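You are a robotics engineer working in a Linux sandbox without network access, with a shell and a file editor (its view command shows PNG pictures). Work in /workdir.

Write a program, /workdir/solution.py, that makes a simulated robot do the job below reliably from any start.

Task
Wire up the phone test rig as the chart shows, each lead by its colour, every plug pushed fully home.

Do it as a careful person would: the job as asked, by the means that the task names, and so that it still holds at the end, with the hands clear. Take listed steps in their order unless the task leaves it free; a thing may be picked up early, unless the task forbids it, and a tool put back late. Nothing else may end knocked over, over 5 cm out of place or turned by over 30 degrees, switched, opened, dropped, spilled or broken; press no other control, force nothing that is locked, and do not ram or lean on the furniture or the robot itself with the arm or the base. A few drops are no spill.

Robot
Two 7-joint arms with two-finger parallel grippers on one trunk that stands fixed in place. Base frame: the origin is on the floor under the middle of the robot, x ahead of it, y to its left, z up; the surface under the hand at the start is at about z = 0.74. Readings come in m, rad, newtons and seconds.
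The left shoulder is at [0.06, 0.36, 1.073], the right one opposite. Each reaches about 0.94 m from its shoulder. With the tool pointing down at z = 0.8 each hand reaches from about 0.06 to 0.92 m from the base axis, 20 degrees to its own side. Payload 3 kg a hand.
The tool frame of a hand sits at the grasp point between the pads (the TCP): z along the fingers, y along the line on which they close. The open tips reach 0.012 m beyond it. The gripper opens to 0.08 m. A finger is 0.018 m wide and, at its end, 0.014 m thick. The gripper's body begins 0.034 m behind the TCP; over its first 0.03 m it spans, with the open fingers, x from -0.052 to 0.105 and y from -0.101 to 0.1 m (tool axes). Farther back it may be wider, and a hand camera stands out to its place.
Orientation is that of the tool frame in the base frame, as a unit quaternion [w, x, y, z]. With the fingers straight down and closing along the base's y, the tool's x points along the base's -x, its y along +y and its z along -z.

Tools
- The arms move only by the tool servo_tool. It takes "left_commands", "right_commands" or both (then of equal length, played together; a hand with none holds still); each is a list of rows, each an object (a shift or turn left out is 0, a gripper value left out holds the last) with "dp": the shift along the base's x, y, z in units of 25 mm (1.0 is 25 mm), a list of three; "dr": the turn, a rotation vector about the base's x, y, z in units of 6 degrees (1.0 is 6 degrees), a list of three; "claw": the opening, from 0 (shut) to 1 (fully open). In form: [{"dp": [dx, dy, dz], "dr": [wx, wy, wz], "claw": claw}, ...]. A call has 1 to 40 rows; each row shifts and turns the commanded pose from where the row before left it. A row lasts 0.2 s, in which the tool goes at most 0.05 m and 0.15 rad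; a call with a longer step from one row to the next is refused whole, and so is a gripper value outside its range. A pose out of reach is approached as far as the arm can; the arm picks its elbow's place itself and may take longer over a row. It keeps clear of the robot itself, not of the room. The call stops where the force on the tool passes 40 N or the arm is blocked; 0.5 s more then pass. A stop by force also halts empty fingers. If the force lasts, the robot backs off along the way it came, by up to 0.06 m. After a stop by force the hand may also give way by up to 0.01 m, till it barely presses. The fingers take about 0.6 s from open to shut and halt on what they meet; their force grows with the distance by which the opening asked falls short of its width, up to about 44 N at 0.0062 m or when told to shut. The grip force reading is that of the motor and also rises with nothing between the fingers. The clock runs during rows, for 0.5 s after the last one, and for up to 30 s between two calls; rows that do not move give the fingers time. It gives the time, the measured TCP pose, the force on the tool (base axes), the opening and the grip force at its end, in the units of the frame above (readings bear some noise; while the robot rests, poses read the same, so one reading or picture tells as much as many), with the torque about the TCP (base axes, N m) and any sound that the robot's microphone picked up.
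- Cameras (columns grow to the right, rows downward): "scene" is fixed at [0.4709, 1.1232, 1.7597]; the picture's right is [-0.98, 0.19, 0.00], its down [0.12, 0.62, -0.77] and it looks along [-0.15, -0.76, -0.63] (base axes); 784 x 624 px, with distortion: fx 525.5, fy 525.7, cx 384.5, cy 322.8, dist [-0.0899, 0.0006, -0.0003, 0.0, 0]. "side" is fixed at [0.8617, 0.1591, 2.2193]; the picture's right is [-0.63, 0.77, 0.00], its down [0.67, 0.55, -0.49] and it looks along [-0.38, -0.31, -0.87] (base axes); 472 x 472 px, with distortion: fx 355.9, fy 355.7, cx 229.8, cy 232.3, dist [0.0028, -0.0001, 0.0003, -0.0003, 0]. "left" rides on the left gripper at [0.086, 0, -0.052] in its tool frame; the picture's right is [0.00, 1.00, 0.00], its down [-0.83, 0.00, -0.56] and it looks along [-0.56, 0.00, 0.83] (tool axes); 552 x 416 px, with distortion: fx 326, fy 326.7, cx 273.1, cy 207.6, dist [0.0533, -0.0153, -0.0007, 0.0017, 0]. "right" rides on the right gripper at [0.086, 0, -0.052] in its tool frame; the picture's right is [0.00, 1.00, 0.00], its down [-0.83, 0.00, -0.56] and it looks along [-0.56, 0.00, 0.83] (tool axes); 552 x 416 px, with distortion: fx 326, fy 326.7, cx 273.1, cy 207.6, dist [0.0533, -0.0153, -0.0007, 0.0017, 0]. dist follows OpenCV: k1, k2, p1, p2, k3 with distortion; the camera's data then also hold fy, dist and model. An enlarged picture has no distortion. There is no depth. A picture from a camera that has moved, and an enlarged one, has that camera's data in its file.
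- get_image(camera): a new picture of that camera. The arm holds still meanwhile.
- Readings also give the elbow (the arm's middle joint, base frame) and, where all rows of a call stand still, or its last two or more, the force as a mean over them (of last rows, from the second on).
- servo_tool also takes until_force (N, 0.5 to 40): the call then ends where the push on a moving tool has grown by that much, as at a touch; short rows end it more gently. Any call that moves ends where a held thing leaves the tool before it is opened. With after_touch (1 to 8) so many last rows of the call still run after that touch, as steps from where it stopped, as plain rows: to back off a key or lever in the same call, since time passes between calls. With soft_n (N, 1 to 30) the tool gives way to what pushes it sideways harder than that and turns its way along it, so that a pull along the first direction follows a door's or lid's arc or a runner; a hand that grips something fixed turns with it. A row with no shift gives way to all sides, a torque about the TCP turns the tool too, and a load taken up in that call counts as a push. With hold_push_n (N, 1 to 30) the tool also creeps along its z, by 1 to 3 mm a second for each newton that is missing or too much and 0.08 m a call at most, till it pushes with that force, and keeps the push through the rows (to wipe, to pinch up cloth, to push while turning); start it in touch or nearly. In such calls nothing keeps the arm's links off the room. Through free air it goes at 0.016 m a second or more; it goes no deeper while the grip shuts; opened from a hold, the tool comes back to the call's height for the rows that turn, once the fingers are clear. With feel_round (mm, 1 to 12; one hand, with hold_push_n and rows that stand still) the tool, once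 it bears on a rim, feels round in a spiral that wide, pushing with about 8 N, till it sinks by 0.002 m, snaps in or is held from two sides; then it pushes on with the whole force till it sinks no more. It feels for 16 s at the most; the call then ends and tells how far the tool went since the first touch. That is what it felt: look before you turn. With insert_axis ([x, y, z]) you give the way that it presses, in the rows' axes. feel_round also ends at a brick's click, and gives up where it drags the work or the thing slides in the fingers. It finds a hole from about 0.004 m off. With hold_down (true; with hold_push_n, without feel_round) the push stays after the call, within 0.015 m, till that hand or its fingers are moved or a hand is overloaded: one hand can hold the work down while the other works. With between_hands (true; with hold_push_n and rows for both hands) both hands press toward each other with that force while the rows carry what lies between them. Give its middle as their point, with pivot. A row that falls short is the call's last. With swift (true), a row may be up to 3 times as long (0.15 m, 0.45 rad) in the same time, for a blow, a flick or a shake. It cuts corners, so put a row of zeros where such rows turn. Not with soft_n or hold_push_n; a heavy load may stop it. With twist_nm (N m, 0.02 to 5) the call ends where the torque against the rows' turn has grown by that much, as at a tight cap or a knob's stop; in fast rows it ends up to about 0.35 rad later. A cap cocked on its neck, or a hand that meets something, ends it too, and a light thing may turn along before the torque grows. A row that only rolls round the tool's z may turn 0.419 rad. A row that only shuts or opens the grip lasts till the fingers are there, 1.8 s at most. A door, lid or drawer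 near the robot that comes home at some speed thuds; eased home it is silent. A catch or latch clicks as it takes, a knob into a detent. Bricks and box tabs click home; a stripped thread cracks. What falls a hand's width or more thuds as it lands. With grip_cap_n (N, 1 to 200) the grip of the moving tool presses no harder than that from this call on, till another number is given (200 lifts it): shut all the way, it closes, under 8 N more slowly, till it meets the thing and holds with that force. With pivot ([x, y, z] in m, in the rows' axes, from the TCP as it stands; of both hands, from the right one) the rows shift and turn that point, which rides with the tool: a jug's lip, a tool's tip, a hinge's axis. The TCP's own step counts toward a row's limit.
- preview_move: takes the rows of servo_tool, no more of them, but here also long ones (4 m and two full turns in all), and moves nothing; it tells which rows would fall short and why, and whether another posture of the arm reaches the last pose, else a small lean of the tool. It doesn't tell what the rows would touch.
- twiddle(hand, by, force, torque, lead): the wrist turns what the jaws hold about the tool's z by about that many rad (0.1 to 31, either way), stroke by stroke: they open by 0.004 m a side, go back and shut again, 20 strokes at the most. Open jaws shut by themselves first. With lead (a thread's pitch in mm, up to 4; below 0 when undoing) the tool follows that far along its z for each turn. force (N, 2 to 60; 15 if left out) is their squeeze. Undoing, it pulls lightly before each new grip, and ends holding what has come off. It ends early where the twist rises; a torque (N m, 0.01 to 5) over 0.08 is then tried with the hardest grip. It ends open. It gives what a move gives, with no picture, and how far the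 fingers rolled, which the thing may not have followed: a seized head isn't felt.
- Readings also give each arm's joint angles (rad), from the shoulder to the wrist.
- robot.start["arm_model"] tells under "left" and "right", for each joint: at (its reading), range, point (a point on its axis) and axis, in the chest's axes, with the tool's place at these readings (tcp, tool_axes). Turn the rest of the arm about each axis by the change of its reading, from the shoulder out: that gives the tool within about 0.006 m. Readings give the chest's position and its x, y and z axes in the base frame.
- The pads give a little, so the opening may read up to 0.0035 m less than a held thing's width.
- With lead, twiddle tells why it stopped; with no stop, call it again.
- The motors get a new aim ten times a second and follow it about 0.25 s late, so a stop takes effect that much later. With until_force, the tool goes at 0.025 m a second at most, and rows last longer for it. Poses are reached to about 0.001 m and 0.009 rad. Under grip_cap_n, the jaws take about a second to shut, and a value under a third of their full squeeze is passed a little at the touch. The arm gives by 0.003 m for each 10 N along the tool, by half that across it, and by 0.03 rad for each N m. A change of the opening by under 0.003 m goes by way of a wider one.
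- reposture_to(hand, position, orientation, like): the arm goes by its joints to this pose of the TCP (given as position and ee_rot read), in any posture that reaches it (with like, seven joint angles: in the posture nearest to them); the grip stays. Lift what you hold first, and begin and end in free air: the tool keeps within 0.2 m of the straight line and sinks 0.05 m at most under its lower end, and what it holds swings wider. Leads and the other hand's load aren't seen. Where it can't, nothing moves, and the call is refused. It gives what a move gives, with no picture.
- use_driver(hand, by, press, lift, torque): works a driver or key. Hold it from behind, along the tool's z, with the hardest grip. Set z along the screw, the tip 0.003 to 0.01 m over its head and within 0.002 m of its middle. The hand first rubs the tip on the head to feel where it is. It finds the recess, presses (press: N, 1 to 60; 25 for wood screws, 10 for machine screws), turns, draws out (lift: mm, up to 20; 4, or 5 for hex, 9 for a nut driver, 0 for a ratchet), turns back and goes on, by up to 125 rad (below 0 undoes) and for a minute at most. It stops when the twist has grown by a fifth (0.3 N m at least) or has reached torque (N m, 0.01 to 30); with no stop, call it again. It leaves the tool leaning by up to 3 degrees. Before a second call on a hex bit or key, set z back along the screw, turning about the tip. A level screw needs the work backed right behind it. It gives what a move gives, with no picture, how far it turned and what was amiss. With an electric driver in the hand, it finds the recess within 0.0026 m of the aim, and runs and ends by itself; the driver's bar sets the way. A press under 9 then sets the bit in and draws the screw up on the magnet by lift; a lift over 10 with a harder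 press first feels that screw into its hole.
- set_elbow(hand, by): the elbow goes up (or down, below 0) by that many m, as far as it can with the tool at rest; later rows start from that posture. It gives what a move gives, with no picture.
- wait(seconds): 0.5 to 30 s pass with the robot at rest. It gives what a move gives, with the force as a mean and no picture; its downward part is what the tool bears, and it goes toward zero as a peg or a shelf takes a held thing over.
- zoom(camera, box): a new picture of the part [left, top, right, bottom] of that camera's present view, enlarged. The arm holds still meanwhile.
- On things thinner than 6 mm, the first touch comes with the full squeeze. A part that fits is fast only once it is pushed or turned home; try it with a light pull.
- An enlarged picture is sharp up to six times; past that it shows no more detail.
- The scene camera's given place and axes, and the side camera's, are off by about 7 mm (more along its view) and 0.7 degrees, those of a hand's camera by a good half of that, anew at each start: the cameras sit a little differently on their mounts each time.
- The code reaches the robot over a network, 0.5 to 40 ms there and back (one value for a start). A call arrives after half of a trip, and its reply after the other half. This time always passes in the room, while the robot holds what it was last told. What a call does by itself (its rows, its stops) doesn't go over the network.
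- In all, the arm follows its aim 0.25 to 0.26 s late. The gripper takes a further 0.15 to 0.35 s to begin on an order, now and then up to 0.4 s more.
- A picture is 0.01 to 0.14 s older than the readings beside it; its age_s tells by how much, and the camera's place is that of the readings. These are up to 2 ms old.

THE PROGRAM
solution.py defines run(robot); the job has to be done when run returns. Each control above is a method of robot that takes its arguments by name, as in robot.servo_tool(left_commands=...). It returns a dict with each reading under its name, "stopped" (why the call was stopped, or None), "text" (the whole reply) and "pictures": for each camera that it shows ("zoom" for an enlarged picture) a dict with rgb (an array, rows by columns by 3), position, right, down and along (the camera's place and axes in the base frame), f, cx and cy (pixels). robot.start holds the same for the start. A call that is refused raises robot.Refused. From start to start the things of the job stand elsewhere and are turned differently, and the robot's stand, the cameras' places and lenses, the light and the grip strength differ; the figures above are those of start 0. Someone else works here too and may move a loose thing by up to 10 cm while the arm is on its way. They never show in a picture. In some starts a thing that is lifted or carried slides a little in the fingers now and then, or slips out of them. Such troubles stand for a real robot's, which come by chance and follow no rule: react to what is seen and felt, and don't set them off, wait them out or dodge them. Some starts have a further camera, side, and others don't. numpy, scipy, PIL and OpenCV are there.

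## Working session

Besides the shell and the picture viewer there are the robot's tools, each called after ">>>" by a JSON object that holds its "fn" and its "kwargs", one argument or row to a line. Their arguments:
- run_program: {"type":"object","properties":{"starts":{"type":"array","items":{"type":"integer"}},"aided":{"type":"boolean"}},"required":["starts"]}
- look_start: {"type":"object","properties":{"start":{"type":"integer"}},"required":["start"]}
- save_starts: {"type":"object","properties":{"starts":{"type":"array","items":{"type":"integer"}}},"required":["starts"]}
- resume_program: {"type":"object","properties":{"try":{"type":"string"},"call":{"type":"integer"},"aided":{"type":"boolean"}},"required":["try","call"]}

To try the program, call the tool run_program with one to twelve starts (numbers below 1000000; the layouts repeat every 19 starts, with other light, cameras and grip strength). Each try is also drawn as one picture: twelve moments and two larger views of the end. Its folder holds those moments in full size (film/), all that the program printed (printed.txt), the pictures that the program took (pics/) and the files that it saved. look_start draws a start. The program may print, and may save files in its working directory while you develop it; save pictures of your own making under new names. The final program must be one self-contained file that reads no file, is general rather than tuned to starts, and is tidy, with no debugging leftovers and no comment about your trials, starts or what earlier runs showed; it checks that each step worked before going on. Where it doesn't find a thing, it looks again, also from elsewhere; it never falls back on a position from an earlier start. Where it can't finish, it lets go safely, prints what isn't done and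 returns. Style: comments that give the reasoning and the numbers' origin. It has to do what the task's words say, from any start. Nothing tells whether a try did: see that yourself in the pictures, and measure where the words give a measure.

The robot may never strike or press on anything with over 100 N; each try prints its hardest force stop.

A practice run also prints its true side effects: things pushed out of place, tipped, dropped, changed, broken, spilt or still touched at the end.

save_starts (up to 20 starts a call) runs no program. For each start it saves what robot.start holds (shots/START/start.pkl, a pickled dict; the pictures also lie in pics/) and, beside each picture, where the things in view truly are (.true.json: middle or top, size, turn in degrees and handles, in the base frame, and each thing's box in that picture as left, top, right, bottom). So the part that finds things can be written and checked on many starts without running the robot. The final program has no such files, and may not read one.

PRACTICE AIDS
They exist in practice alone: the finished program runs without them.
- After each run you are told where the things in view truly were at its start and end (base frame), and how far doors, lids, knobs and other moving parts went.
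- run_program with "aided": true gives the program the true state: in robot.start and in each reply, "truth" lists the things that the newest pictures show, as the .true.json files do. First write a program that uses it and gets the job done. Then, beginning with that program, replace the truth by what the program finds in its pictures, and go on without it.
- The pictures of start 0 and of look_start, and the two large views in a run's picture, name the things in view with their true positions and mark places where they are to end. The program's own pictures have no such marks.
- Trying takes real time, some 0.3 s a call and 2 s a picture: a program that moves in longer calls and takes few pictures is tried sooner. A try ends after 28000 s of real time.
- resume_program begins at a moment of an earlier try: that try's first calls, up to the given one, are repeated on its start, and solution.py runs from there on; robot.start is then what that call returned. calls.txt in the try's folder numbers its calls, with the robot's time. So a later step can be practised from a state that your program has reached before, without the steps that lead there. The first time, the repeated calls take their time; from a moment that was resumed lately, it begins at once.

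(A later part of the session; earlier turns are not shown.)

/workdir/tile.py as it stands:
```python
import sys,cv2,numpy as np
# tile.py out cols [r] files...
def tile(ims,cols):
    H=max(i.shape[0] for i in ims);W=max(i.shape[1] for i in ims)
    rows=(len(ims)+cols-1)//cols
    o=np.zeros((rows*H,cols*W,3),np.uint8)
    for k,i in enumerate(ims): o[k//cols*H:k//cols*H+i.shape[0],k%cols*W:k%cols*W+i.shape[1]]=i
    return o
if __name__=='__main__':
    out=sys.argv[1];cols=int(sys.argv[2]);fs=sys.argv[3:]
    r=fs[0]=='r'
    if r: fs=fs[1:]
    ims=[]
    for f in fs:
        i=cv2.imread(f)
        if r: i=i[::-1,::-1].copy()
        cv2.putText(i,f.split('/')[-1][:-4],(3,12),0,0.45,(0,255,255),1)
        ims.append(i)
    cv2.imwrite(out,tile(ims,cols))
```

```bash
cd /workdir && cat src/c_arms.py; cat lg.py
```

```text
# ---------------------------------------------------------------------------------------------
# The arms and their cameras
# ---------------------------------------------------------------------------------------------

HANDS = ("left", "right")
SIDE = {"left": 1, "right": -1}
OTHER = {"left": "right", "right": "left"}
CAMERA_PLACE = np.array([0.086, 0.0, -0.052])   # in the tool frame, from the data sheet
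CAMERA_LEAN = np.radians(34)                    # of its line of sight toward the fingers
FULL_OPENING = 0.08
SHOULDERS = {"left": np.array([0.06, 0.36]), "right": np.array([0.06, -0.36])}      # in the base frame
# From the arm model: the wrist is 0.207 m behind the TCP. Nearer to the shoulder than the least
# span the arm folds onto itself, and at the greatest it is almost straight.
WRIST = np.array([0.0, 0.0, -0.207])
LEAST_SPAN, GREATEST_SPAN = 0.335, 0.75


def camera_at(place, rotation):
    """The tool pose that puts the hand's camera at `place`."""
    return Pose(place - rotation @ CAMERA_PLACE, rotation)


def looking_at(target, distance, heading, dip, lift=0.0, roll=0.0):
    """A camera-behind pose that sees `target` from `dip` above it, `lift` off the picture's middle."""
    sight = turned(heading * Z) @ turned(dip * Y) @ X
    return camera_at(target - distance * sight,
                     turned(roll * sight) @ camera_behind(heading, np.pi / 2 - dip - CAMERA_LEAN - lift))


def wrist_turn(hand, heading):
    """A heading as the hand's last joint counts it: the wrist cannot turn past about 110 degrees inward."""
    middle = SIDE[hand] * np.radians(70)
    return middle + wrap(heading - middle)


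def waypoints(hand, start, end, shares):
    """Poses along the straight way between two, with the heading changing the way the wrist can."""
    headings = np.interp(shares, (0, 1), [wrist_turn(hand, pose.heading) for pose in (start, end)])
    start, end = (Pose(pose.p, turned(-pose.heading * Z) @ pose.r) for pose in (start, end))
    poses = [start.toward(end, share) for share in shares]
    return [Pose(pose.p, turned(heading * Z) @ pose.r) for pose, heading in zip(poses, headings)]


def steps_between(poses):
    return [(b.p - a.p, a.turn_to(b)) for a, b in zip(poses, poses[1:])]


class Arms:
    """Moves both hands and takes their pictures, all in the bench frame."""

    def __init__(self, robot):
        self.robot, self.reading = robot, robot.start
        self.at_rest = robot.start      # the last reading for which the arms had stopped creeping
        self.frame = Pose()
        self.mounts = {hand: self.pose(hand).inverse() @ stated_camera_pose(robot.start["pictures"][hand])
                       for hand in HANDS}
        self.mount_errors = {hand: Pose() for hand in HANDS}
        self.casts = {hand: np.ones(3) for hand in HANDS}
        # Rows are relative to the pose last commanded, so that is kept (in the base frame).
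        self.aims = {hand: self.pose(hand) for hand in HANDS}
        self.sounds = []

    def pose(self, hand):
        w, x, y, z = self.reading[hand + "_ee_rot"]
        rotation = Rotation.from_quat([x, y, z, w]).as_matrix()
        return self.frame.inverse() @ Pose(self.reading[hand + "_position"], rotation)

    def width(self, hand):
        return self.reading[hand + "_width"]

    def force(self, hand):
        return np.array(self.reading[hand + "_contact_force"]) @ self.frame.r

    def listen(self, reply):
        self.sounds += str(reply.get("heard") or "").replace(",", " ").split()

    def servo(self, rows, **options):
        """Play rows for one or both hands. Returns why the robot stopped early, or None."""
        count = max(map(len, rows.values()))
        for first in range(0, count, 40):
            self.reading = self.robot.servo_tool(
                **{hand + "_commands": (own + [{}] * count)[:count][first:first + 40]
                   for hand, own in rows.items()}, **options)
            self.listen(self.reading)
            self.calls += 1  #DBG
            for hand in rows: log('   .', self.calls, self.reading['time'], hand[0], self.pose(hand).p, 'e', ((self.frame @ self.pose(hand)).p - self.aims[hand].p).round(4) * 1e3, 'F', self.force(hand).round(1), 'w', self.width(hand), 'q', np.round(self.reading[hand + '_joint angles'], 1), self.reading.get('heard') or '', (self.reading['stopped'] or '')[:150])  #DBG
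            stopped = self.reading["stopped"] or ("out of reach" if "out of reach" in self.reading["text"] else None)
            if stopped or "hold_push_n" in options:
                if not self.reading["stopped"] and stopped: log('NOTE out of reach')  #DBG
                self.aims.update({hand: self.frame @ self.pose(hand) for hand in rows})
                return stopped
        return None
    calls, frame_known, tag = 0, None, ''  #DBG

    def move(self, paths, pace=0.045, openings=None, **options):
        """Take the named hands through their lists of poses in step, at most `pace` m a row."""
        rows = {hand: [] for hand in paths}
        for hand in paths:
            # About half of the servo's error outlasts a move; that half is made up for in the next.
            self.aims[hand] = self.aims[hand].toward(self.frame @ self.pose(hand), 0.5)
        for poses in zip(*paths.values()):
            legs = {hand: (hand, self.aims[hand], self.frame @ pose) for hand, pose in zip(paths, poses)}
            # The servo allows 0.05 m and 0.15 rad a row.
            needed = max(10 * max(np.linalg.norm(shift) / pace, np.linalg.norm(turn) / 0.14) for leg in legs.values()
                         for shift, turn in steps_between(waypoints(*leg, np.linspace(0, 1, 11))))
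            middles = np.arange(int(needed) + 3) + 0.5
            speeds = np.minimum(2, np.minimum(middles, middles[::-1]))      # ease in and out
            for hand, leg in legs.items():
                rows[hand] += [{"dp": list(shift / 0.025), "dr": list(np.degrees(turn) / 6)} for shift, turn
                               in steps_between(waypoints(*leg, np.r_[0, speeds.cumsum() / speeds.sum()]))]
                self.aims[hand] = leg[2]
        for hand, opening in (openings or {}).items():
            rows[hand][0]["claw"] = opening / FULL_OPENING
        return self.servo(rows, **options)

    def settle(self, hand, pose):
        """Correct a pose till it is as good as the servo makes it."""
        for _ in range(3):
            if np.linalg.norm(self.pose(hand).p - pose.p) < 0.0008:
                break
            self.move({hand: [pose]})
        if np.linalg.norm(self.pose(hand).p - pose.p) > 0.003 or np.linalg.norm(self.pose(hand).turn_to(pose)) > 0.06:
            raise Trouble(f"the {hand} hand cannot reach the pose")

    def inward(self, hand, place):
        """The angle by which the arm swings toward the robot's middle to reach `place`."""
        x, y = self.frame.apply(place)[:2] - SHOULDERS[hand]
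        return -SIDE[hand] * np.arctan2(y, x)

    def span(self, hand, pose):
        """How far the wrist is from the shoulder, seen from above, with the tool at `pose`."""
        return np.linalg.norm((self.frame @ pose).apply(WRIST)[:2] - SHOULDERS[hand])

    def mind_elbows(self):
        """Keep the elbows swung out by about 45 degrees; both hands must be in free air.

        With an elbow straight up, work this near the robot takes the shoulder and the wrist
        through their dead points (joints 2 and 6 at zero), and the arm twists round.
        """
        for hand in HANDS:
            pose, joints = self.frame @ self.pose(hand), self.reading[hand + "_joint angles"]
            inward = self.inward(hand, self.pose(hand).p)
            outward = np.array([np.sin(inward), SIDE[hand] * np.cos(inward)])
            swing = (self.reading[hand + "_elbow"][:2] - SHOULDERS[hand]) @ outward
            if not (0.10 < swing < 0.27 and min(joints[1], joints[5]) > 0.1):
                last = SIDE[hand] * wrist_turn(hand, pose.heading) + inward - 2.3
                try:
                    self.reading = self.robot.reposture_to(
                        hand=hand, like=[inward - 1.4, 0.8, 1.4, 2.4, -1.2, 0.8, last],
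                        position=self.reading[hand + "_position"], orientation=self.reading[hand + "_ee_rot"])
                except self.robot.Refused:
                    log('NOTE refused')  #DBG
                    continue        # the servo manages in most postures
                self.aims[hand] = self.frame @ self.pose(hand)
                log('ELBOW', hand, swing, np.round(joints, 1), np.round(self.reading[hand + "_joint angles"], 1), self.reading['time'])  #DBG

    def set_fingers(self, hand, opening):
        # The gripper begins up to 0.75 s late and needs up to 0.6 s.
        self.servo({hand: [{"claw": opening / FULL_OPENING}, {}, {}]})

    def picture(self, hand, box=None):
        self.calls += 1 + (self.reading is not self.at_rest)  #DBG
        if self.frame_known is None: log('SHOT')  #DBG
        # A picture is up to 0.14 s older than the pose that comes with it, so the arms first come to rest.
        if self.reading is not self.at_rest:
            self.reading = self.at_rest = self.robot.wait(seconds=0.5)
            self.listen(self.reading)
        reply = self.robot.zoom(camera=hand, box=box) if box else self.robot.get_image(camera=hand)
        self.listen(reply)
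        if reply.get("heard"): log('NOTE heard in picture', reply["heard"])  #DBG
        return reply["pictures"]["zoom" if box else hand]

    def camera_pose(self, hand, picture):
        return self.frame.inverse() @ stated_camera_pose(picture) @ self.mount_errors[hand]

    def look(self, hand, target=None, zoom=1):
        """A view from the hand's camera: the whole picture, or the part round `target` enlarged."""
        box = None
        if target is not None:
            camera = self.pose(hand) @ self.mounts[hand] @ self.mount_errors[hand]
            whole = View(self.robot.start["pictures"][hand], camera)
            size = np.array(whole.rgb.shape[1::-1])
            corner = np.clip(whole.project(target) - size / zoom / 2, 0, size - size / zoom)
            box = [int(v) for v in (*corner, *(corner + size / zoom))]
        picture = self.picture(hand, box)
        view = View(picture, self.camera_pose(hand, picture), self.casts[hand])
        view.name = '%03d_%s' % (self.calls, hand if box is None else 'zoom')  #DBG
        log('VIEW', view.name, hand, np.r_[view.pose.p, Rotation.from_matrix(view.pose.r).as_rotvec(), self.casts[hand]].round(6).tolist(), np.r_[self.pose(OTHER[hand]).p, Rotation.from_matrix(self.pose(OTHER[hand]).r).as_rotvec(), self.pose(hand).p, Rotation.from_matrix(self.pose(hand).r).as_rotvec()].round(6).tolist(), self.tag)  #DBG
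        return view

    def calibrate_cameras(self):
        """Fit the bench frame, roughly known, and both cameras' mounts to pictures of the sockets."""
        shots = {hand: [] for hand in HANDS}
        # Far, near, steep and slanting views keep the twelve mounting errors apart.
        for distance, *angles in ((0.36, 0, 35, 0), (0.22, 32, 37, 0), (0.20, 0, 55, 10),
                                  (0.21, 0, 33, 0), (0.22, -32, 37, 0)):
            self.move({hand: [looking_at([0, y, SOCKET_Z], distance, *np.radians(angles))]
                       for hand, y in zip(HANDS, (-0.13, -0.62))})
            # Enlarged twice, half a picture at a time, the outlines are sharp even in a soft camera.
            for hand, left in product(HANDS, (10, 266)):
                shots[hand].append(self.picture(hand, [left, 90, left + 276, 298]))
        self.frame, self.mount_errors = calibrate(shots, self.frame)
        self.casts = {hand: np.median([colour_cast(picture) for picture in shots[hand]], 0) for hand in HANDS}

    def find_rig(self):
        """Find the instruments from where the hands stand, else from farther off, and calibrate on them."""
        stands = dict(self.aims)
        self.mind_elbows()
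        for back, outward in ((0, 0), (0.08, 0), (0.08, 0.15)):
            self.frame = Pose()
            self.move({hand: [stands[hand].shifted((-back, SIDE[hand] * outward, back))] for hand in HANDS})
            pictures = [self.picture(hand) for hand in HANDS]
            with suppress(Trouble):
                self.frame = rough_rig_place([View(p, stated_camera_pose(p), colour_cast(p)) for p in pictures])
                self.calibrate_cameras()
                self.frame_known = True  #DBG
                log('FRAME', self.frame.p, self.frame.heading, np.median(np.abs(calibrate.miss)) * 1e3)  #DBG
                return
        raise Trouble("the instruments and their sockets were not found")
import sys,re
# lg.py run_start t0 t1 [all]: log lines of the working hand between two times
L=open('runs/%s/log.txt'%sys.argv[1]).read().splitlines(); t=0; prev=None
for i,l in enumerate(L):
    w=l.split()
    if l.startswith('   .'): t=float(w[2])
    if not float(sys.argv[2])<=t<=float(sys.argv[3]): continue
    if l.startswith('   .'):
        if prev==w[1] and len(sys.argv)<5: continue
        prev=w[1]
        l=re.sub(r'stopped in row (\d+) \((\w)\w+ hand\): ',r'STOP\1\2 ',l); l=l.replace('the force on the tool changed by as much as was asked; the commanded pose now lies on the hand','touch')
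        if len(sys.argv)<5: l=re.sub(r'q \[.*?\]','',l)
        print(l[5:].replace(', ',' ')[:170])
    elif l.startswith('VIEW'): print('VIEW',w[1],l.split(']')[-1][:30])
    else: print(l.replace(', ',' ')[:170])
```

```bash
cd /workdir && grep -n "TIP\|ROLLED\|NOTE\|APART" runs/026_start67/log.txt; python3 lg.py 026_start67 0 2000 all | awk '/^APART/{c++} c==1' | head -60
```

```text
76:APART True 0.387
83:TIP 0.0106
86:NOTE out of reach
89:ROLLED 0.0112
100:APART True 0.3956
106:TIP 0.0068
109:NOTE out of reach
112:ROLLED 0.0142
APART True 0.387
61 101.8 r [-0.1319 -0.3815 0.1564] e [-0.3 0.9 0.4] F [0.4 -0.2 -0.4] w 0.0141 q [-0.9 1.5 1.4 2.0 -1.3 0.7 -3.6]  
61 101.8 l [-0.075 -0.1835 0.1444] e [-0.0 -0.1 -0.5] F [0.6 0.5 -0.4] w 0.0801 q [-0.8 1.4 1.4 1.8 -1.0 0.9 -0.8]  
62 105.1 l [-0.1227 -0.3297 0.1663] e [-0.4 -1.0 0.1] F [-0.7 -1.4 -0.1] w 0.0206 q [-0.6 1.5 1.3 1.8 -0.2 0.6 -1.5]  
63 106.3 l [-0.1227 -0.3292 0.1664] e [-0.4 -0.5 0.2] F [-0.3 -0.2 -0.3] w 0.0206 q [-0.6 1.5 1.3 1.8 -0.2 0.6 -1.5]  
64 108.0 l [-0.1259 -0.3464 0.1593] e [-0.2 0.8 -0.1] F [-0.3 -0.0 -0.5] w 0.0206 q [-0.6 1.5 1.3 1.8 -0.2 0.6 -1.5]  
65 109.5 l [-0.1258 -0.3465 0.1593] e [-0.1 0.7 -0.1] F [1.4 -0.7 -0.2] w 0.0106 q [-0.6 1.5 1.3 1.8 -0.2 0.5 -1.5]  
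TIP 0.0106
66 111.2 r [-0.1319 -0.3817 0.1562] e [-0.3 0.7 0.2] F [0.6 0.0 0.6] w 0.0401 q [-0.9 1.5 1.4 2.0 -1.3 0.7 -3.6]  
67 112.4 r [-0.1333 -0.3822 0.1564] e [-1.1 1.0 1.1] F [1.0 -0.1 0.4] w 0.0401 q [-1.0 1.7 1.4 2.1 -1.4 0.7 -3.6]  
NOTE out of reach
68 117.8 l [-0.1258 -0.3468 0.1592] e [0.1 -0.4 -0.1] F [0.5 -0.6 -0.1] w 0.0106 q [-0.5 1.2 1.1 1.8 0.4 0.6 -0.3]  
69 119.3 r [-0.1328 -0.3825 0.1563] e [0.5 -0.3 -0.1] F [1.8 -1.2 0.1] w 0.0112 q [-1.0 1.7 1.4 2.1 -1.4 0.7 -3.6]  
ROLLED 0.0112
70 120.8 l [-0.1259 -0.3463 0.1592] e [0.0 0.1 -0.1] F [0.4 -0.2 0.1] w 0.0197 q [-0.5 1.2 1.1 1.8 0.4 0.6 -0.3]  
71 125.0 l [-0.0751 -0.1738 0.1453] e [-0.1 -0.6 0.4] F [-0.6 -0.0 -0.6] w 0.0197 q [-0.6 1.0 1.0 1.8 -0.4 0.7 -1.1]  
72 129.6 r [-0.0834 -0.3726 0.0737] e [0.5 0.4 0.2] F [-0.2 0.2 0.5] w 0.0111 q [-0.6 1.4 1.3 1.9 -2.1 1.1 -1.6]  
72 129.6 l [-0.0745 -0.1732 0.1448] e [0.5 0.8 -0.1] F [0.3 0.0 -0.6] w 0.0197 q [-0.6 1.0 1.0 1.8 -0.4 0.7 -1.1]  
VIEW 074_zoom  side blue uart on edge 0.0024
HOLD 0.4465 [-0.2 0.0 -0.4] 5.4431 0.0111
75 133.5 r [-0.0835 -0.3732 0.1087] e [0.4 -0.2 0.2] F [-0.7 -0.1 0.8] w 0.0111 q [-0.7 1.3 1.3 1.9 -2.1 1.1 -1.6]  
75 133.5 l [-0.0754 -0.1744 0.1446] e [-0.4 -0.4 -0.3] F [0.4 -0.5 -0.2] w 0.0197 q [-0.6 1.0 1.0 1.8 -0.4 0.7 -1.1]  
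VIEW 077_zoom  side blue uart on edge 0.0024
HOLD 0.3956 [-0.3 0.0 0.0] 5.1566 0.0111
```

```bash
cd /workdir && cat kin.py; echo ------; cat k3.py | head -60; echo -----; cat off.py | head -60; grep -n "preview" *.py | grep -v "^sol" | head
```

```text
from off import *
import pickle
AM=pickle.load(open('/workdir/shots/0/start.pkl','rb'))['arm_model']
def fk(hand,q):
    m=AM[hand]; T=Pose([0,0,1.0729]); pts=[]
    for a,p,ax,qi in zip(m['at'],m['point'],m['axis'],q):
        pts.append(T.apply(p))
        R=turned(unit(np.array(ax))*(qi-a)); T=T@Pose(np.array(p)-R@np.array(p),R)
    return T@Pose(m['tcp'],np.array(m['tool_axes']).T),np.array(pts)
def swivel(hand,q):
    T,p=fk(hand,q); s,e,w=p[0],p[3],p[5]; a=unit(w-s); up=unit(Z-a*a[2]); out=np.cross(up,a)*SIDE[hand]
    return np.degrees(np.arctan2((e-s)@out,(e-s)@up))
def ik(hand,T,sw,q0=(0,.5,.5,2.2,-.8,.6,-2.2)):
    def r(q):
        F,_=fk(hand,q); return np.r_[(F.p-T.p)*5,F.turn_to(T),np.radians(swivel(hand,q)-sw)]
    rg=np.array(AM[hand]['range']); f=least_squares(r,q0,bounds=(rg[:,0],rg[:,1]))
    return f.x,f.cost
if __name__=='__main__':
    for run in ('010_start3','010_start2'):
      S={'l':[],'r':[]}
      for l in open(f'runs/{run}/log.txt'):
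        if l.startswith('   .'):
            w=l.split(); a=[json.loads(x) for x in re.findall(r'\[.*?\]',l)[:4]]
            if float(w[2])<440: S[w[3]].append((float(w[2]),a[0],a[3],swivel('left' if w[3]=='l' else 'right',a[3])))
      for t,p,q,s in S['r'][::max(1,len(S['r'])//28)]: print(run,round(t),np.round(p,2),q,round(s))
------
from kin import *
def show(n,hand,F,T,q7):
    out=''
    for sw in (25,45):
        q,c=ik(hand,F@T,sw,(-.8,.7,1.0,2.3,-1.3,.6,q7)); out+=' | '+' '.join('%4.1f'%v for v in q)+(' X' if c>1e-5 else '  ')
    print('%-22s'%n+out)
for face,y0 in ((.6126,.244),(.7626,.444)):
    F=Pose([face,y0,.74]); print(face,y0)
    for hand,y in (('left',-.13),('right',-.62)):
        for d,*a in ((0.36, 0, 35, 0), (0.22, 35, 37, 0), (0.21, 0, 33, 0), (0.22, -35, 37, 0)):
            show('%s cal %s'%(hand[0],a),hand,F,looking_at([0,y,SOCKET_Z],d,*np.radians(a)),1.0)
    show('chart','right',F,looking_at(np.array([.25,-.5,.15]),.45,*np.radians([0,25,8])),1.0)
    for y in (-.6,):
        show('g-.28 t20','right',F,grip_pose((-.28,y),0,np.radians(20)),-2)
        show('g-.28 t20 up','right',F,grip_pose((-.28,y),0,np.radians(20),.08),-2)
        show('back view','right',F,camera_at(np.array([-0.10,y,0.26]),camera_ahead(0,0)),-2)
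        show('close -.17','right',F,camera_at(np.array([-0.17,y,0.17]),camera_ahead(0,LOOK_TILT)),-2)
-----
# offline helpers
import glob,json,re,sys
for f in sorted(glob.glob('/workdir/src/[a-z]_*.py')): exec(compile(open(f).read(),f,'exec'))
def log(*a): print(*[np.round(v,4).tolist() if isinstance(v,(np.ndarray,float)) else v for v in a])
from dev import loadpic,save
from tile import tile
def pv(v): return Pose(v[:3],turned(v[3:6]))
def views(run):
    run=glob.glob(f'/workdir/runs/{run}')[0]
    L=[l for l in open(run+'/log.txt') if l.startswith(('VIEW','SHOT'))]
    fs=[f for f in sorted(glob.glob(run+'/pics/*.png'),key=lambda f:int(f.split('/')[-1].split('_')[0])) if not f.split('/')[-1].startswith('000')]
    if not any(l.startswith('SHOT') for l in L): fs=fs[10:]
    out=[]
    for l,f in zip(L,fs):
        if l.startswith('SHOT'): continue
        a,b=[np.array(json.loads(x)) for x in re.findall(r'\[.*?\]',l)[:2]]
        out.append(Lazy(f,l.split()[2],a,b,l))
    return out
class Lazy:
    def __init__(s,f,hand,a,b,l): s.f,s.hand,s.a,s.b,s.l=f,hand,a,b,l; s.name=f.split('/')[-1][:-4]; s.tag=l.strip().split(']')[-1].strip()
    def get(s):
        v=View(loadpic(s.f),pv(s.a),s.a[6:9]); v.name=s.name; v.hand=s.hand; v.other=pv(s.b[:6]); v.tool=pv(s.b[6:]); return v
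def u8(x): return np.clip(x,0,255).astype(np.uint8)
KIND_OF=dict(black=['banana'],red=['banana'],yellow=['banana'],green=['banana'],blue=['uart'],pink=['audio'],white=['usb-a','usb-c'],purple=['usb-a','usb-c'],orange=['barrel'])
def draw(m,found,sc=1):
    im=cv2.resize(u8(m.rgb*np.where(m.seen,1,.4)[...,None]),None,fx=sc,fy=sc,interpolation=cv2.INTER_CUBIC)
    for p in found:
        w=KINDS[p.kind].width/2; t=.014+KINDS[p.kind].tip
        q=placed([*p.place,p.heading],np.array([[-.014,-w],[.014,-w],[.014,0],[t,0],[.014,0],[.014,w],[-.014,w]]))[0]
        px=topx(m,q,sc)
        cv2.polylines(im,[(px*8).astype(np.int32)],True,(0,255,255),1,cv2.LINE_AA,3)
        cv2.putText(im,'%d'%(p.score*100),tuple(int(v) for v in px[0]+[0,12]),0,.4,(255,255,0),1)
    return im
def topx(m,q,sc=1): return (((m.corner-q)/m.step+.5)*sc-.5)[...,::-1]
```

```bash
cd /workdir && cat src/d_find.py
```

```text
# ---------------------------------------------------------------------------------------------
# Fitting a plug's outline to a picture
# ---------------------------------------------------------------------------------------------

FINGER_REACH, FINGER_HALF_WIDTH, FINGER_THICKNESS = 0.012, 0.009, 0.014     # from the data sheet


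def guesses_round(guess, reach, counts):
    return guess + np.array(list(product(*map(np.linspace, -np.array(reach), reach, counts))))


def search(score, guesses, steps):
    """The best of the `guesses`, refined within one of their `steps`, and its score."""
    results = []
    for guess in guesses[np.argsort(-score(guesses))[:5]]:
        for reach in (np.array(steps), np.array(steps) / 3):
            finer = guesses_round(guess, reach, (5, 5, 5))
            scores = score(finer)
            guess = finer[scores.argmax()]
        results.append((guess, float(scores.max())))
    return max(results, key=lambda result: result[1])


def placed(guesses, points):
    """The plane `points` as each (x, y, angle) guess moves them: guesses x points x 2."""
    x, y, angle = np.atleast_2d(guesses).T[..., None]
    c, s = np.cos(angle), np.sin(angle)
    return np.stack([x + c * points[:, 0] - s * points[:, 1], y + s * points[:, 0] + c * points[:, 1]], -1)


def patch(u_range, v_range, step=0.001):
    """Points that evenly fill a rectangle and its mirror image about the u axis."""
    u, v = (np.arange(a + step / 2, b, step) for a, b in (u_range, v_range))
    return np.array(list(product(u, np.r_[v, -v])))


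def plug_outline(kind, from_side):
    """Points on a plug's outline, their normals, and how far each edge reaches in depth."""
    width, height, tip, inner = KINDS[kind]
    order = -1 if from_side else 1
    body, body_depth = np.array([width, height])[::order] / 2 - (0, 0.002)      # edges rounded by 2 mm
    # The tips are 1 mm slimmer all round than the outlines printed on their sockets.
    metal, metal_depth = np.array(inner)[::order] - 0.001 if len(inner) == 2 else (inner[0] - 0.001, 0)
    end = BODY_LENGTH / 2
    edges = [((0.002 - end, body), (end - 0.002, body), body_depth),
             ((end, body - 0.001), (end, min(metal + 0.001, body - 0.002)), body_depth),
             ((end + 0.001, metal), (end + tip - 0.002, metal), metal_depth),
             ((end + tip, metal / 2), (end + tip, 0), 0),
             ((-end, min(0.0042, body - 0.001)), (-end, body - 0.0005), body_depth),
             ((-end - BOOT_LENGTH, 0.0025), (-end - 0.001, 0.0032), 0)]
    rows = []
    for a, b, depth in edges:
        run = np.subtract(b, a)
        # Few edges run crosswise, and they alone fix the plug lengthwise: sample them densely.
        count = 2 + int(np.linalg.norm(run) / (0.0015 if run[0] else 0.0005))
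        rows += [(*point, *(unit(run)[::-1] * (-1, 1)), depth) for point in np.linspace(a, b, count)]
    rows = np.vstack([rows, np.array(rows) * (1, -1, 1, -1, 1)])
    return rows[:, :2], rows[:, 2:4], rows[:, 4]


class Sheet:
    """A rectangle of the plane z = 0 of `plane`, squared up from a view."""

    def __init__(self, view, plane, low, high, step):
        self.step, self.corner = step, np.array(high)
        self.eye = plane.inverse().apply(view.pose.p)
        points = grid([*high, 0], -step * X, -step * Y, *(np.subtract(high, low) / step).astype(int))
        self.points, self.places = points[..., :2], plane.apply(points)
        self.rgb = rgb = view.sample(view.rgb, self.places)
        self.seen = view.shows(self.places)
        self.plain = ramp((rgb.min(2) + 12) / (rgb.max(2) + 12), 0.62, 0.78)       # 1 where colourless
        self.cover = {colour: hue_match(rgb, colour) for colour in HUES}

    def at(self, image, points):
        pixels = ((self.corner - points) / self.step).astype(np.float32)
        return cv2.remap(image.astype(np.float32, copy=False), pixels[..., 1], pixels[..., 0], cv2.INTER_LINEAR)

    def finger_crossings(self, view, tool, axis, levels):
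        """Where the lines of sight cross planes of the tool frame, square to one of its axes."""
        eye = tool.inverse().apply(view.pose.p)
        rays = tool.inverse().apply(self.places) - eye
        return [eye + rays * ((level - eye[axis]) / rays[..., axis, None]) for level in levels]

    def outline_scorer(self, kind, colour, from_side=False):
        """A function that rates (x, y, angle) guesses: about 0.8 for a plug in plain sight."""
        points, normals, depths = plug_outline(kind, from_side)
        plastic = points[:, 0] <= BODY_LENGTH / 2
        layers = np.dstack([blurred(np.log(self.rgb + 25), 0.0003 / self.step), self.cover[colour]])
        plain, seen = self.plain.astype(np.float32), self.seen.astype(np.float32)
        gap = 0.0005 + self.step / 2
        faint = 0.06 if colour == "white" else 0.12      # contrast that earns half the marks

        def score(guesses):
            spots, outward = placed(guesses, points), placed(guesses * (0, 0, 1), normals)
            # Seen at a slant, a body looks wider by its depth.
            slant = np.abs(((spots - self.eye[:2]) * outward).sum(-1) / self.eye[2])
            within, beyond = (spots + (slant * depths + side)[..., None] * outward for side in (-gap, gap))
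            inside = self.at(layers, within)
            change = inside - self.at(layers, beyond)
            contrast = np.linalg.norm(change[..., :3], axis=-1)
            # Any edge counts, however faint, if the plug's own stuff lies inside it.
            merit = np.where(plastic, inside[..., 3], self.at(plain, within)) * contrast / (contrast + faint) - 0.25
            if colour != "white" or not from_side:      # from there the bench may look just as white
                merit += 0.5 * plastic * change[..., 3]
            # A stray cable makes one edge; a plug makes both.
            one, other = np.split(merit * self.at(seen, spots), 2, axis=1)
            return (0.5 * np.minimum(one, other) + 0.25 * (one + other)).mean(1)

        return score


def side_scorer(view, tool, expected, kind, colour):
    """A function that rates a held plug's shifts and turn from `expected`, by a side view."""
    sheet = Sheet(view, tool @ expected @ Pose(r=turned(np.pi / 2 * X)), (-0.055, -0.03), (0.055, 0.03), 0.0002)
    near = np.sign(tool.inverse().apply(view.pose.p)[1]) * (KINDS[kind].width / 2 + np.array([0, FINGER_THICKNESS]))
    finger = np.any([(np.abs(hits[..., 0]) < FINGER_HALF_WIDTH + 0.001) & (hits[..., 2] < FINGER_REACH)
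                     for hits in sheet.finger_crossings(view, tool, 1, near)], 0)
    sheet.seen &= ~finger
    # Black and white are judged against the white finger in the same light.
    shade = sheet.rgb.max(2) / np.median(sheet.rgb.max(2)[finger])
    sheet.cover.update(black=sheet.plain * ramp(-shade, -0.6, -0.4), white=sheet.plain * ramp(shade, 0.4, 0.6))
    side_scorer.sheet = sheet  #DBG
    return sheet.outline_scorer(kind, colour, from_side=True)


def measure_hold(scorers, expected):
    """A held plug's pose in the tool frame, and how well its outline fits the side views.

    The flat pads fix all but its two shifts and its turn in their plane.
    """
    tips = expected.inverse().apply((FINGER_REACH - 0.001) * Z + np.outer((-1, 0, 1), FINGER_HALF_WIDTH * X))[:, ::2]

    def score(guesses):
        # In doubt the plug is where it was gripped, and it cannot hang more than 3 mm below the tips.
        x, z, angle = guesses.T[..., None]
        lowest = ((tips[:, 1] - z) * np.cos(angle) - (tips[:, 0] - x) * np.sin(angle)).min(1)
        return (np.mean([scorer(guesses) for scorer in scorers], 0) - 0.2 * ramp(lowest, 0.003, 0.006)
                - 0.04 * np.linalg.norm(guesses / (0.012, 0.006, 0.35), axis=1))

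    fit, quality = search(score, guesses_round(0, (0.016, 0.008, 0.56), (33, 21, 17)), (0.001, 0.0008, 0.05))
    measure_hold.fit = fit  #DBG
    return expected @ Pose([fit[0], 0, fit[1]], turned(-fit[2] * Y)), quality


def cable_on_fingers(view, tool):
    """Whether a cable hangs on the ledge behind a pad, in a view of the hand's own shut fingers.

    The two pads then show as one even, dark patch, 16 mm wide, between two white strips. Any
    cable breaks that evenness: even a black one is a third darker. Soft shadows fall on the
    ledge itself, so there only a sharp edge counts.
    """
    def on_front(ys, zs):
        return np.array([[(FINGER_HALF_WIDTH, y, z) for y in ys] for z in zs])

    parts = (on_front(np.linspace(-0.006, 0.006, 25), np.linspace(-0.004, 0.008, 25)),
             on_front(np.linspace(-0.004, 0.004, 17), np.linspace(-0.012, -0.007, 11)),
             on_front((-0.0103, 0.0103), np.linspace(-0.002, 0.007, 19)))
    shades, flaws = np.log(blurred(cv2.medianBlur(view.rgb, 5), 1.5) + 10), []
    for shift in guesses_round(0, (0, 0.003, 0.003), (1, 13, 13)):       # so near, the camera's aim is a little off
        pads, ledge, strips = (view.sample(shades, tool.apply(part + shift)) for part in parts)
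        flaws.append(max(np.ptp(pads, axis=1).max(), np.abs(ledge[:, 2:] - ledge[:, :-2]).max(),
                         0.5 - (strips - np.median(pads, (0, 1))).min()))
    cable_on_fingers.values = min(flaws)  #DBG
    return min(flaws) > 0.27


# ---------------------------------------------------------------------------------------------
# Finding leads on the bench
# ---------------------------------------------------------------------------------------------

Plug = namedtuple("Plug", "place heading kind score")       # place: the middle of its body, (x, y)
PLUG_LEVEL = 0.005      # a lying plug's middle is 3.5 to 6 mm above the bench
PLUG_SCORE = 0.25       # a half-covered plug scores about 0.3, a piece of cable under 0.2
TRACE_STEP = 0.006
BENCH_EDGE = (-0.325, 0.125)    # 1 cm inside its near edge and its left edge
BRACKETS = [np.array([-0.011, (low[1] + high[1]) / 2]) for low, high in CASES.values()]


def toward(heading):
    return np.stack([np.cos(heading), np.sin(heading)], -1)


def offsets_from(plug, points):
    """How far `points` lie along a plug and across it."""
    return (points - plug.place) @ turned(plug.heading * Z)[:2, :2]


def overlap(a, b):
    return (np.abs(offsets_from(b, a.place)) < (0.022, 0.008)).all()


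class BenchMap(Sheet):
    """The bench round `centre`, with a 0..1 map of where each colour of lead covers it."""

    def __init__(self, view, tool, opening, centre, reach, step, level=PLUG_LEVEL):
        super().__init__(view, Pose(level * Z), (max(centre[0] - reach, BENCH_EDGE[0]), centre[1] - reach),
                         (min(centre[0] + reach, 0.0), centre[1] + reach), step)
        # The fingers' near and far faces, with some room to spare.
        for hits in self.finger_crossings(view, tool, 0, (0.011, -0.013)):
            self.seen &= (hits[..., 2] > 0.014) | (np.abs(hits[..., 1]) < opening / 2 - 0.007)
        self.seen &= self.points[..., 1] < BENCH_EDGE[1]
        self.level = level
        grey, bare = self.rgb.mean(2), self.seen & (self.plain > 0.99)
        bare &= np.abs(grey / self.bench_light(grey, bare) - 1) < 0.15
        shade = grey / self.bench_light(grey, bare)
        # Black plastic shows under half the bench's brightness, but for its glossy top, which is
        # filled in. White plastic shows a quarter more; so do the cases' metal brackets.
        metal = np.any([(np.abs(self.points - place) < 0.0135).all(-1) for place in BRACKETS], 0)
        self.cover.update(black=self.plain * ramp(-shade, -0.6, -0.42),
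                          white=self.plain * ramp(shade, 1.08, 1.24) * ~metal)
        self.cover = {colour: (cover * self.seen).astype(np.float32) for colour, cover in self.cover.items()}
        self.shade = shade  #DBG

    def bench_light(self, grey, bare):
        """The bench's own brightness: a median over 6 cm, too wide for a lead to sway it."""
        size = tuple(int(n * self.step / 0.004) for n in grey.shape[::-1])
        weight, total = (cv2.resize(image.astype(np.float32), size, interpolation=cv2.INTER_AREA)
                         for image in (bare, bare * grey))
        nearby = blurred(total, 4) / (blurred(weight, 4) + 1e-9)
        coarse = cv2.medianBlur(np.clip(total + (1 - weight) * nearby, 1, 255).astype(np.uint8), 15)
        return cv2.resize(blurred(coarse.astype(np.float32), 1.5), grey.shape[::-1])

    def apparent(self, points):
        """Where points in space show on this map."""
        return self.eye[:2] + (points[..., :2] - self.eye[:2]) / (1 - (points[..., 2:] - self.level) / self.eye[2])

    def likely(self, colour):
        """0..1: where this lead may be. It may also go on unseen under another one."""
        others = np.max([cover for other, cover in self.cover.items() if other != colour], 0)
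        return blurred(np.maximum(self.cover[colour], 0.35 * others), 0.001 / self.step)

    def plugs(self, colour, kinds):
        """The plugs of this colour, best match first."""
        own = self.cover[colour]
        if colour == "black":
            disc = cv2.getStructuringElement(cv2.MORPH_ELLIPSE, (2 * int(0.005 / self.step) + 1,) * 2)
            own = cv2.morphologyEx(own, cv2.MORPH_CLOSE, disc)
        # What lies under another lead may or may not be this one.
        maybe = np.maximum(own, 0.5 * np.max([self.cover[other] for other in HUES if other != colour], 0))
        # Blurred by 3 mm a cable alone stays near 0.5, while a plug's body comes close to 1.
        thick = np.minimum(blurred(own, 0.003 / self.step) + 0.25, blurred(maybe, 0.003 / self.step))
        scorers = {kind: self.outline_scorer(kind, colour) for kind in kinds}
        found = []
        for _ in range(8):
            if thick.max() < 0.55:
                break
            seed = self.points[np.unravel_index(thick.argmax(), thick.shape)]
            thick[np.linalg.norm(self.points - seed, axis=-1) < 0.009] = 0
            plug = self.fit_plug(blurred(maybe, 0.001 / self.step), seed, scorers)
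            if plug.score > PLUG_SCORE and not any(overlap(plug, other) for other in found):
                found.append(plug)
                extent = (0.024, KINDS[plug.kind].width / 2 + 0.002)
                thick[(np.abs(offsets_from(plug, self.points)) < extent).all(-1)] = 0
        return sorted(found, key=lambda plug: -plug.score)

    def fit_plug(self, cover, seed, scorers):
        """A coloured bar between bare strips gives the plug's axis; its outline gives the rest."""
        half = np.mean([KINDS[kind].width for kind in scorers]) / 2
        bar, strips = (patch((-0.014, 0.014), across, 0.002) for across in ((0, half), (half + 0.001, half + 0.004)))
        guesses = guesses_round([*seed, 0], (0.009, 0.009, np.pi / 2), (10, 10, 25))
        merit = self.at(cover, placed(guesses, bar)).mean(1) - 0.6 * self.at(cover, placed(guesses, strips)).mean(1)
        axis = guesses[merit.argmax()]
        near = guesses_round(0, (0.009, 0.002, 0.14), (15, 5, 5))
        guesses = np.vstack([np.column_stack([placed(axis, near[:, :2])[0], axis[2] + flip + near[:, 2]])
                            for flip in (0, np.pi)])
        fits = {kind: search(score, guesses, (0.001, 0.001, 0.05)) for kind, score in scorers.items()}
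        kind = max(fits, key=lambda kind: fits[kind][1])
        (x, y, heading), score = fits[kind]
        return Plug(np.array([x, y]), wrap(heading), kind, score)

    def cable(self, colour, plug, length):
        """Follow a lead from the middle of `plug` backward: rows of (x, y, direction)."""
        worth = self.likely(colour) - 0.4
        away = plug.heading + np.pi
        paths = np.array([[[*(plug.place + i * TRACE_STEP * toward(away)), away] for i in range(4)]])
        totals, best = np.zeros(1), (0, paths[0])
        bends = np.linspace(-0.45, 0.45, 9)     # the cable does not bend tighter than 13 mm
        for _ in range(int(length / TRACE_STEP) - 3):
            last = paths[:, -1:]
            directions = last[..., 2] + bends
            halfway, ends = (last[..., :2] + share * TRACE_STEP * toward(directions) for share in (0.5, 1))
            gains = (totals[:, None] + self.at(worth, halfway) + self.at(worth, ends) - 2 * bends ** 2).ravel()
            steps = np.dstack([ends, directions]).reshape(-1, 3)
            order = np.argsort(-gains)
            _, distinct = np.unique(np.round(steps[order] / (0.002, 0.002, 0.2)), axis=0, return_index=True)
            keep = order[np.sort(distinct)[:150]]
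            paths, totals = np.concatenate([paths[keep // len(bends)], steps[keep, None]], 1), gains[keep]
            best = max(best, (totals[0], paths[0]), key=lambda entry: entry[0])
        return best[1]

    def course(self, colour, cable, maps):
        """A traced cable in space, by `maps` from other places: rows of (x, y, z, how sure, 0..1)."""
        heights = np.arange(0.002, 0.09, 0.002)
        eye = self.eye + self.level * Z
        rays = np.column_stack([cable[:, :2], np.full(len(cable), self.level)]) - eye
        points = eye + rays[:, None] * ((eye[2] - heights) / self.eye[2])[:, None]
        merits = np.mean([bench.at(bench.likely(colour), bench.apparent(points)) for bench in maps], 0)
        # In doubt a cable lies on the bench, and it rises by about 4 mm a step at most.
        gains, jumps = merits - 2 * heights, 0.1 * ((heights[:, None] - heights) / 0.004) ** 2

        def best_before(rows):
            totals = accumulate(rows[:-1], lambda total, row: (total + row - jumps).max(1), initial=0 * heights)
            return np.array(list(totals))

        best = np.arange(len(cable)), (best_before(gains) + gains + best_before(gains[::-1])[::-1]).argmax(1)
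        return np.column_stack([points[best], ramp(merits[best], 0.3, 0.7)])

    def stroke(self, cable, width):
        pixels = ((self.corner - cable[:, :2]) / self.step)[:, ::-1].round().astype(np.int32)
        return cv2.polylines(np.zeros(self.seen.shape, np.uint8), [pixels], False, 1, int(width / self.step)) > 0

    def clutter(self, colour, plug, cable, hanging, plugged):
        """Three maps of what is in the way of taking `plug`: anything at all, what stands higher
        than a lying cable, and the leads of the `plugged` colours, which cannot give way.

        `hanging` is the path from this lead's seated plug, which no colour tells from `plug`.
        """
        along, across = np.moveaxis(offsets_from(plug, self.points), -1, 0)
        beside = np.abs(across) - KINDS[plug.kind].width / 2
        itself, body = (np.abs(along - 0.004) < 0.028) & (beside < 0.0025), (np.abs(along) < 0.012) & (beside < -0.001)
        own, covers = itself | self.stroke(cable, 0.009), dict(self.cover)
        # The plug's own shadow passes for black and its metal tip for white.
        for other, mask in (("black", own & ~body), ("white", itself & (along > 0.012)), (colour, own)):
            covers[other] = covers[other] * ~mask
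        cores = ramp(blurred(np.max(list(covers.values()), 0), 0.003 / self.step), 0.68, 0.78)
        for path in hanging:
            covers[colour] = np.maximum(covers[colour], itself & self.stroke(path, 0.004))
        things, moored = (np.max([cover * (other in some) for other, cover in covers.items()], 0)
                          for some in (COLOURS, plugged))
        bodies = things * cv2.dilate(cores, np.ones((int(0.009 / self.step),) * 2))
        # From its socket a cable sinks to the bench within 13 cm; till then it shows out of place.
        raised = ramp(self.points[..., 0], -0.13, -0.05)
        heights = PLUG_LEVEL + (SOCKET_Z - PLUG_LEVEL) * raised
        hung = raised * self.at(moored, self.apparent(np.dstack([self.points, heights])))
        return np.dstack([things + 0.15 * ~self.seen, 2.5 * bodies + hung,
                          cv2.dilate(moored, np.ones((int(0.015 / self.step),) * 2))]).astype(np.float32)

    def lying_on(self, colour, plugs):
        """The coloured leads that lie across this one."""
        paths = [self.cable(colour, plug, CABLE_LENGTH / 2)[:, :2] for plug in plugs]
        path = np.hstack([np.linspace(path[:-1], path[1:], 4) for path in paths])
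        hidden = self.at(self.cover[colour], path) < 0.3
        return [other for other, cover in self.cover.items() if (self.at(cover, path) * hidden > 0.8).sum() >= 2]
```

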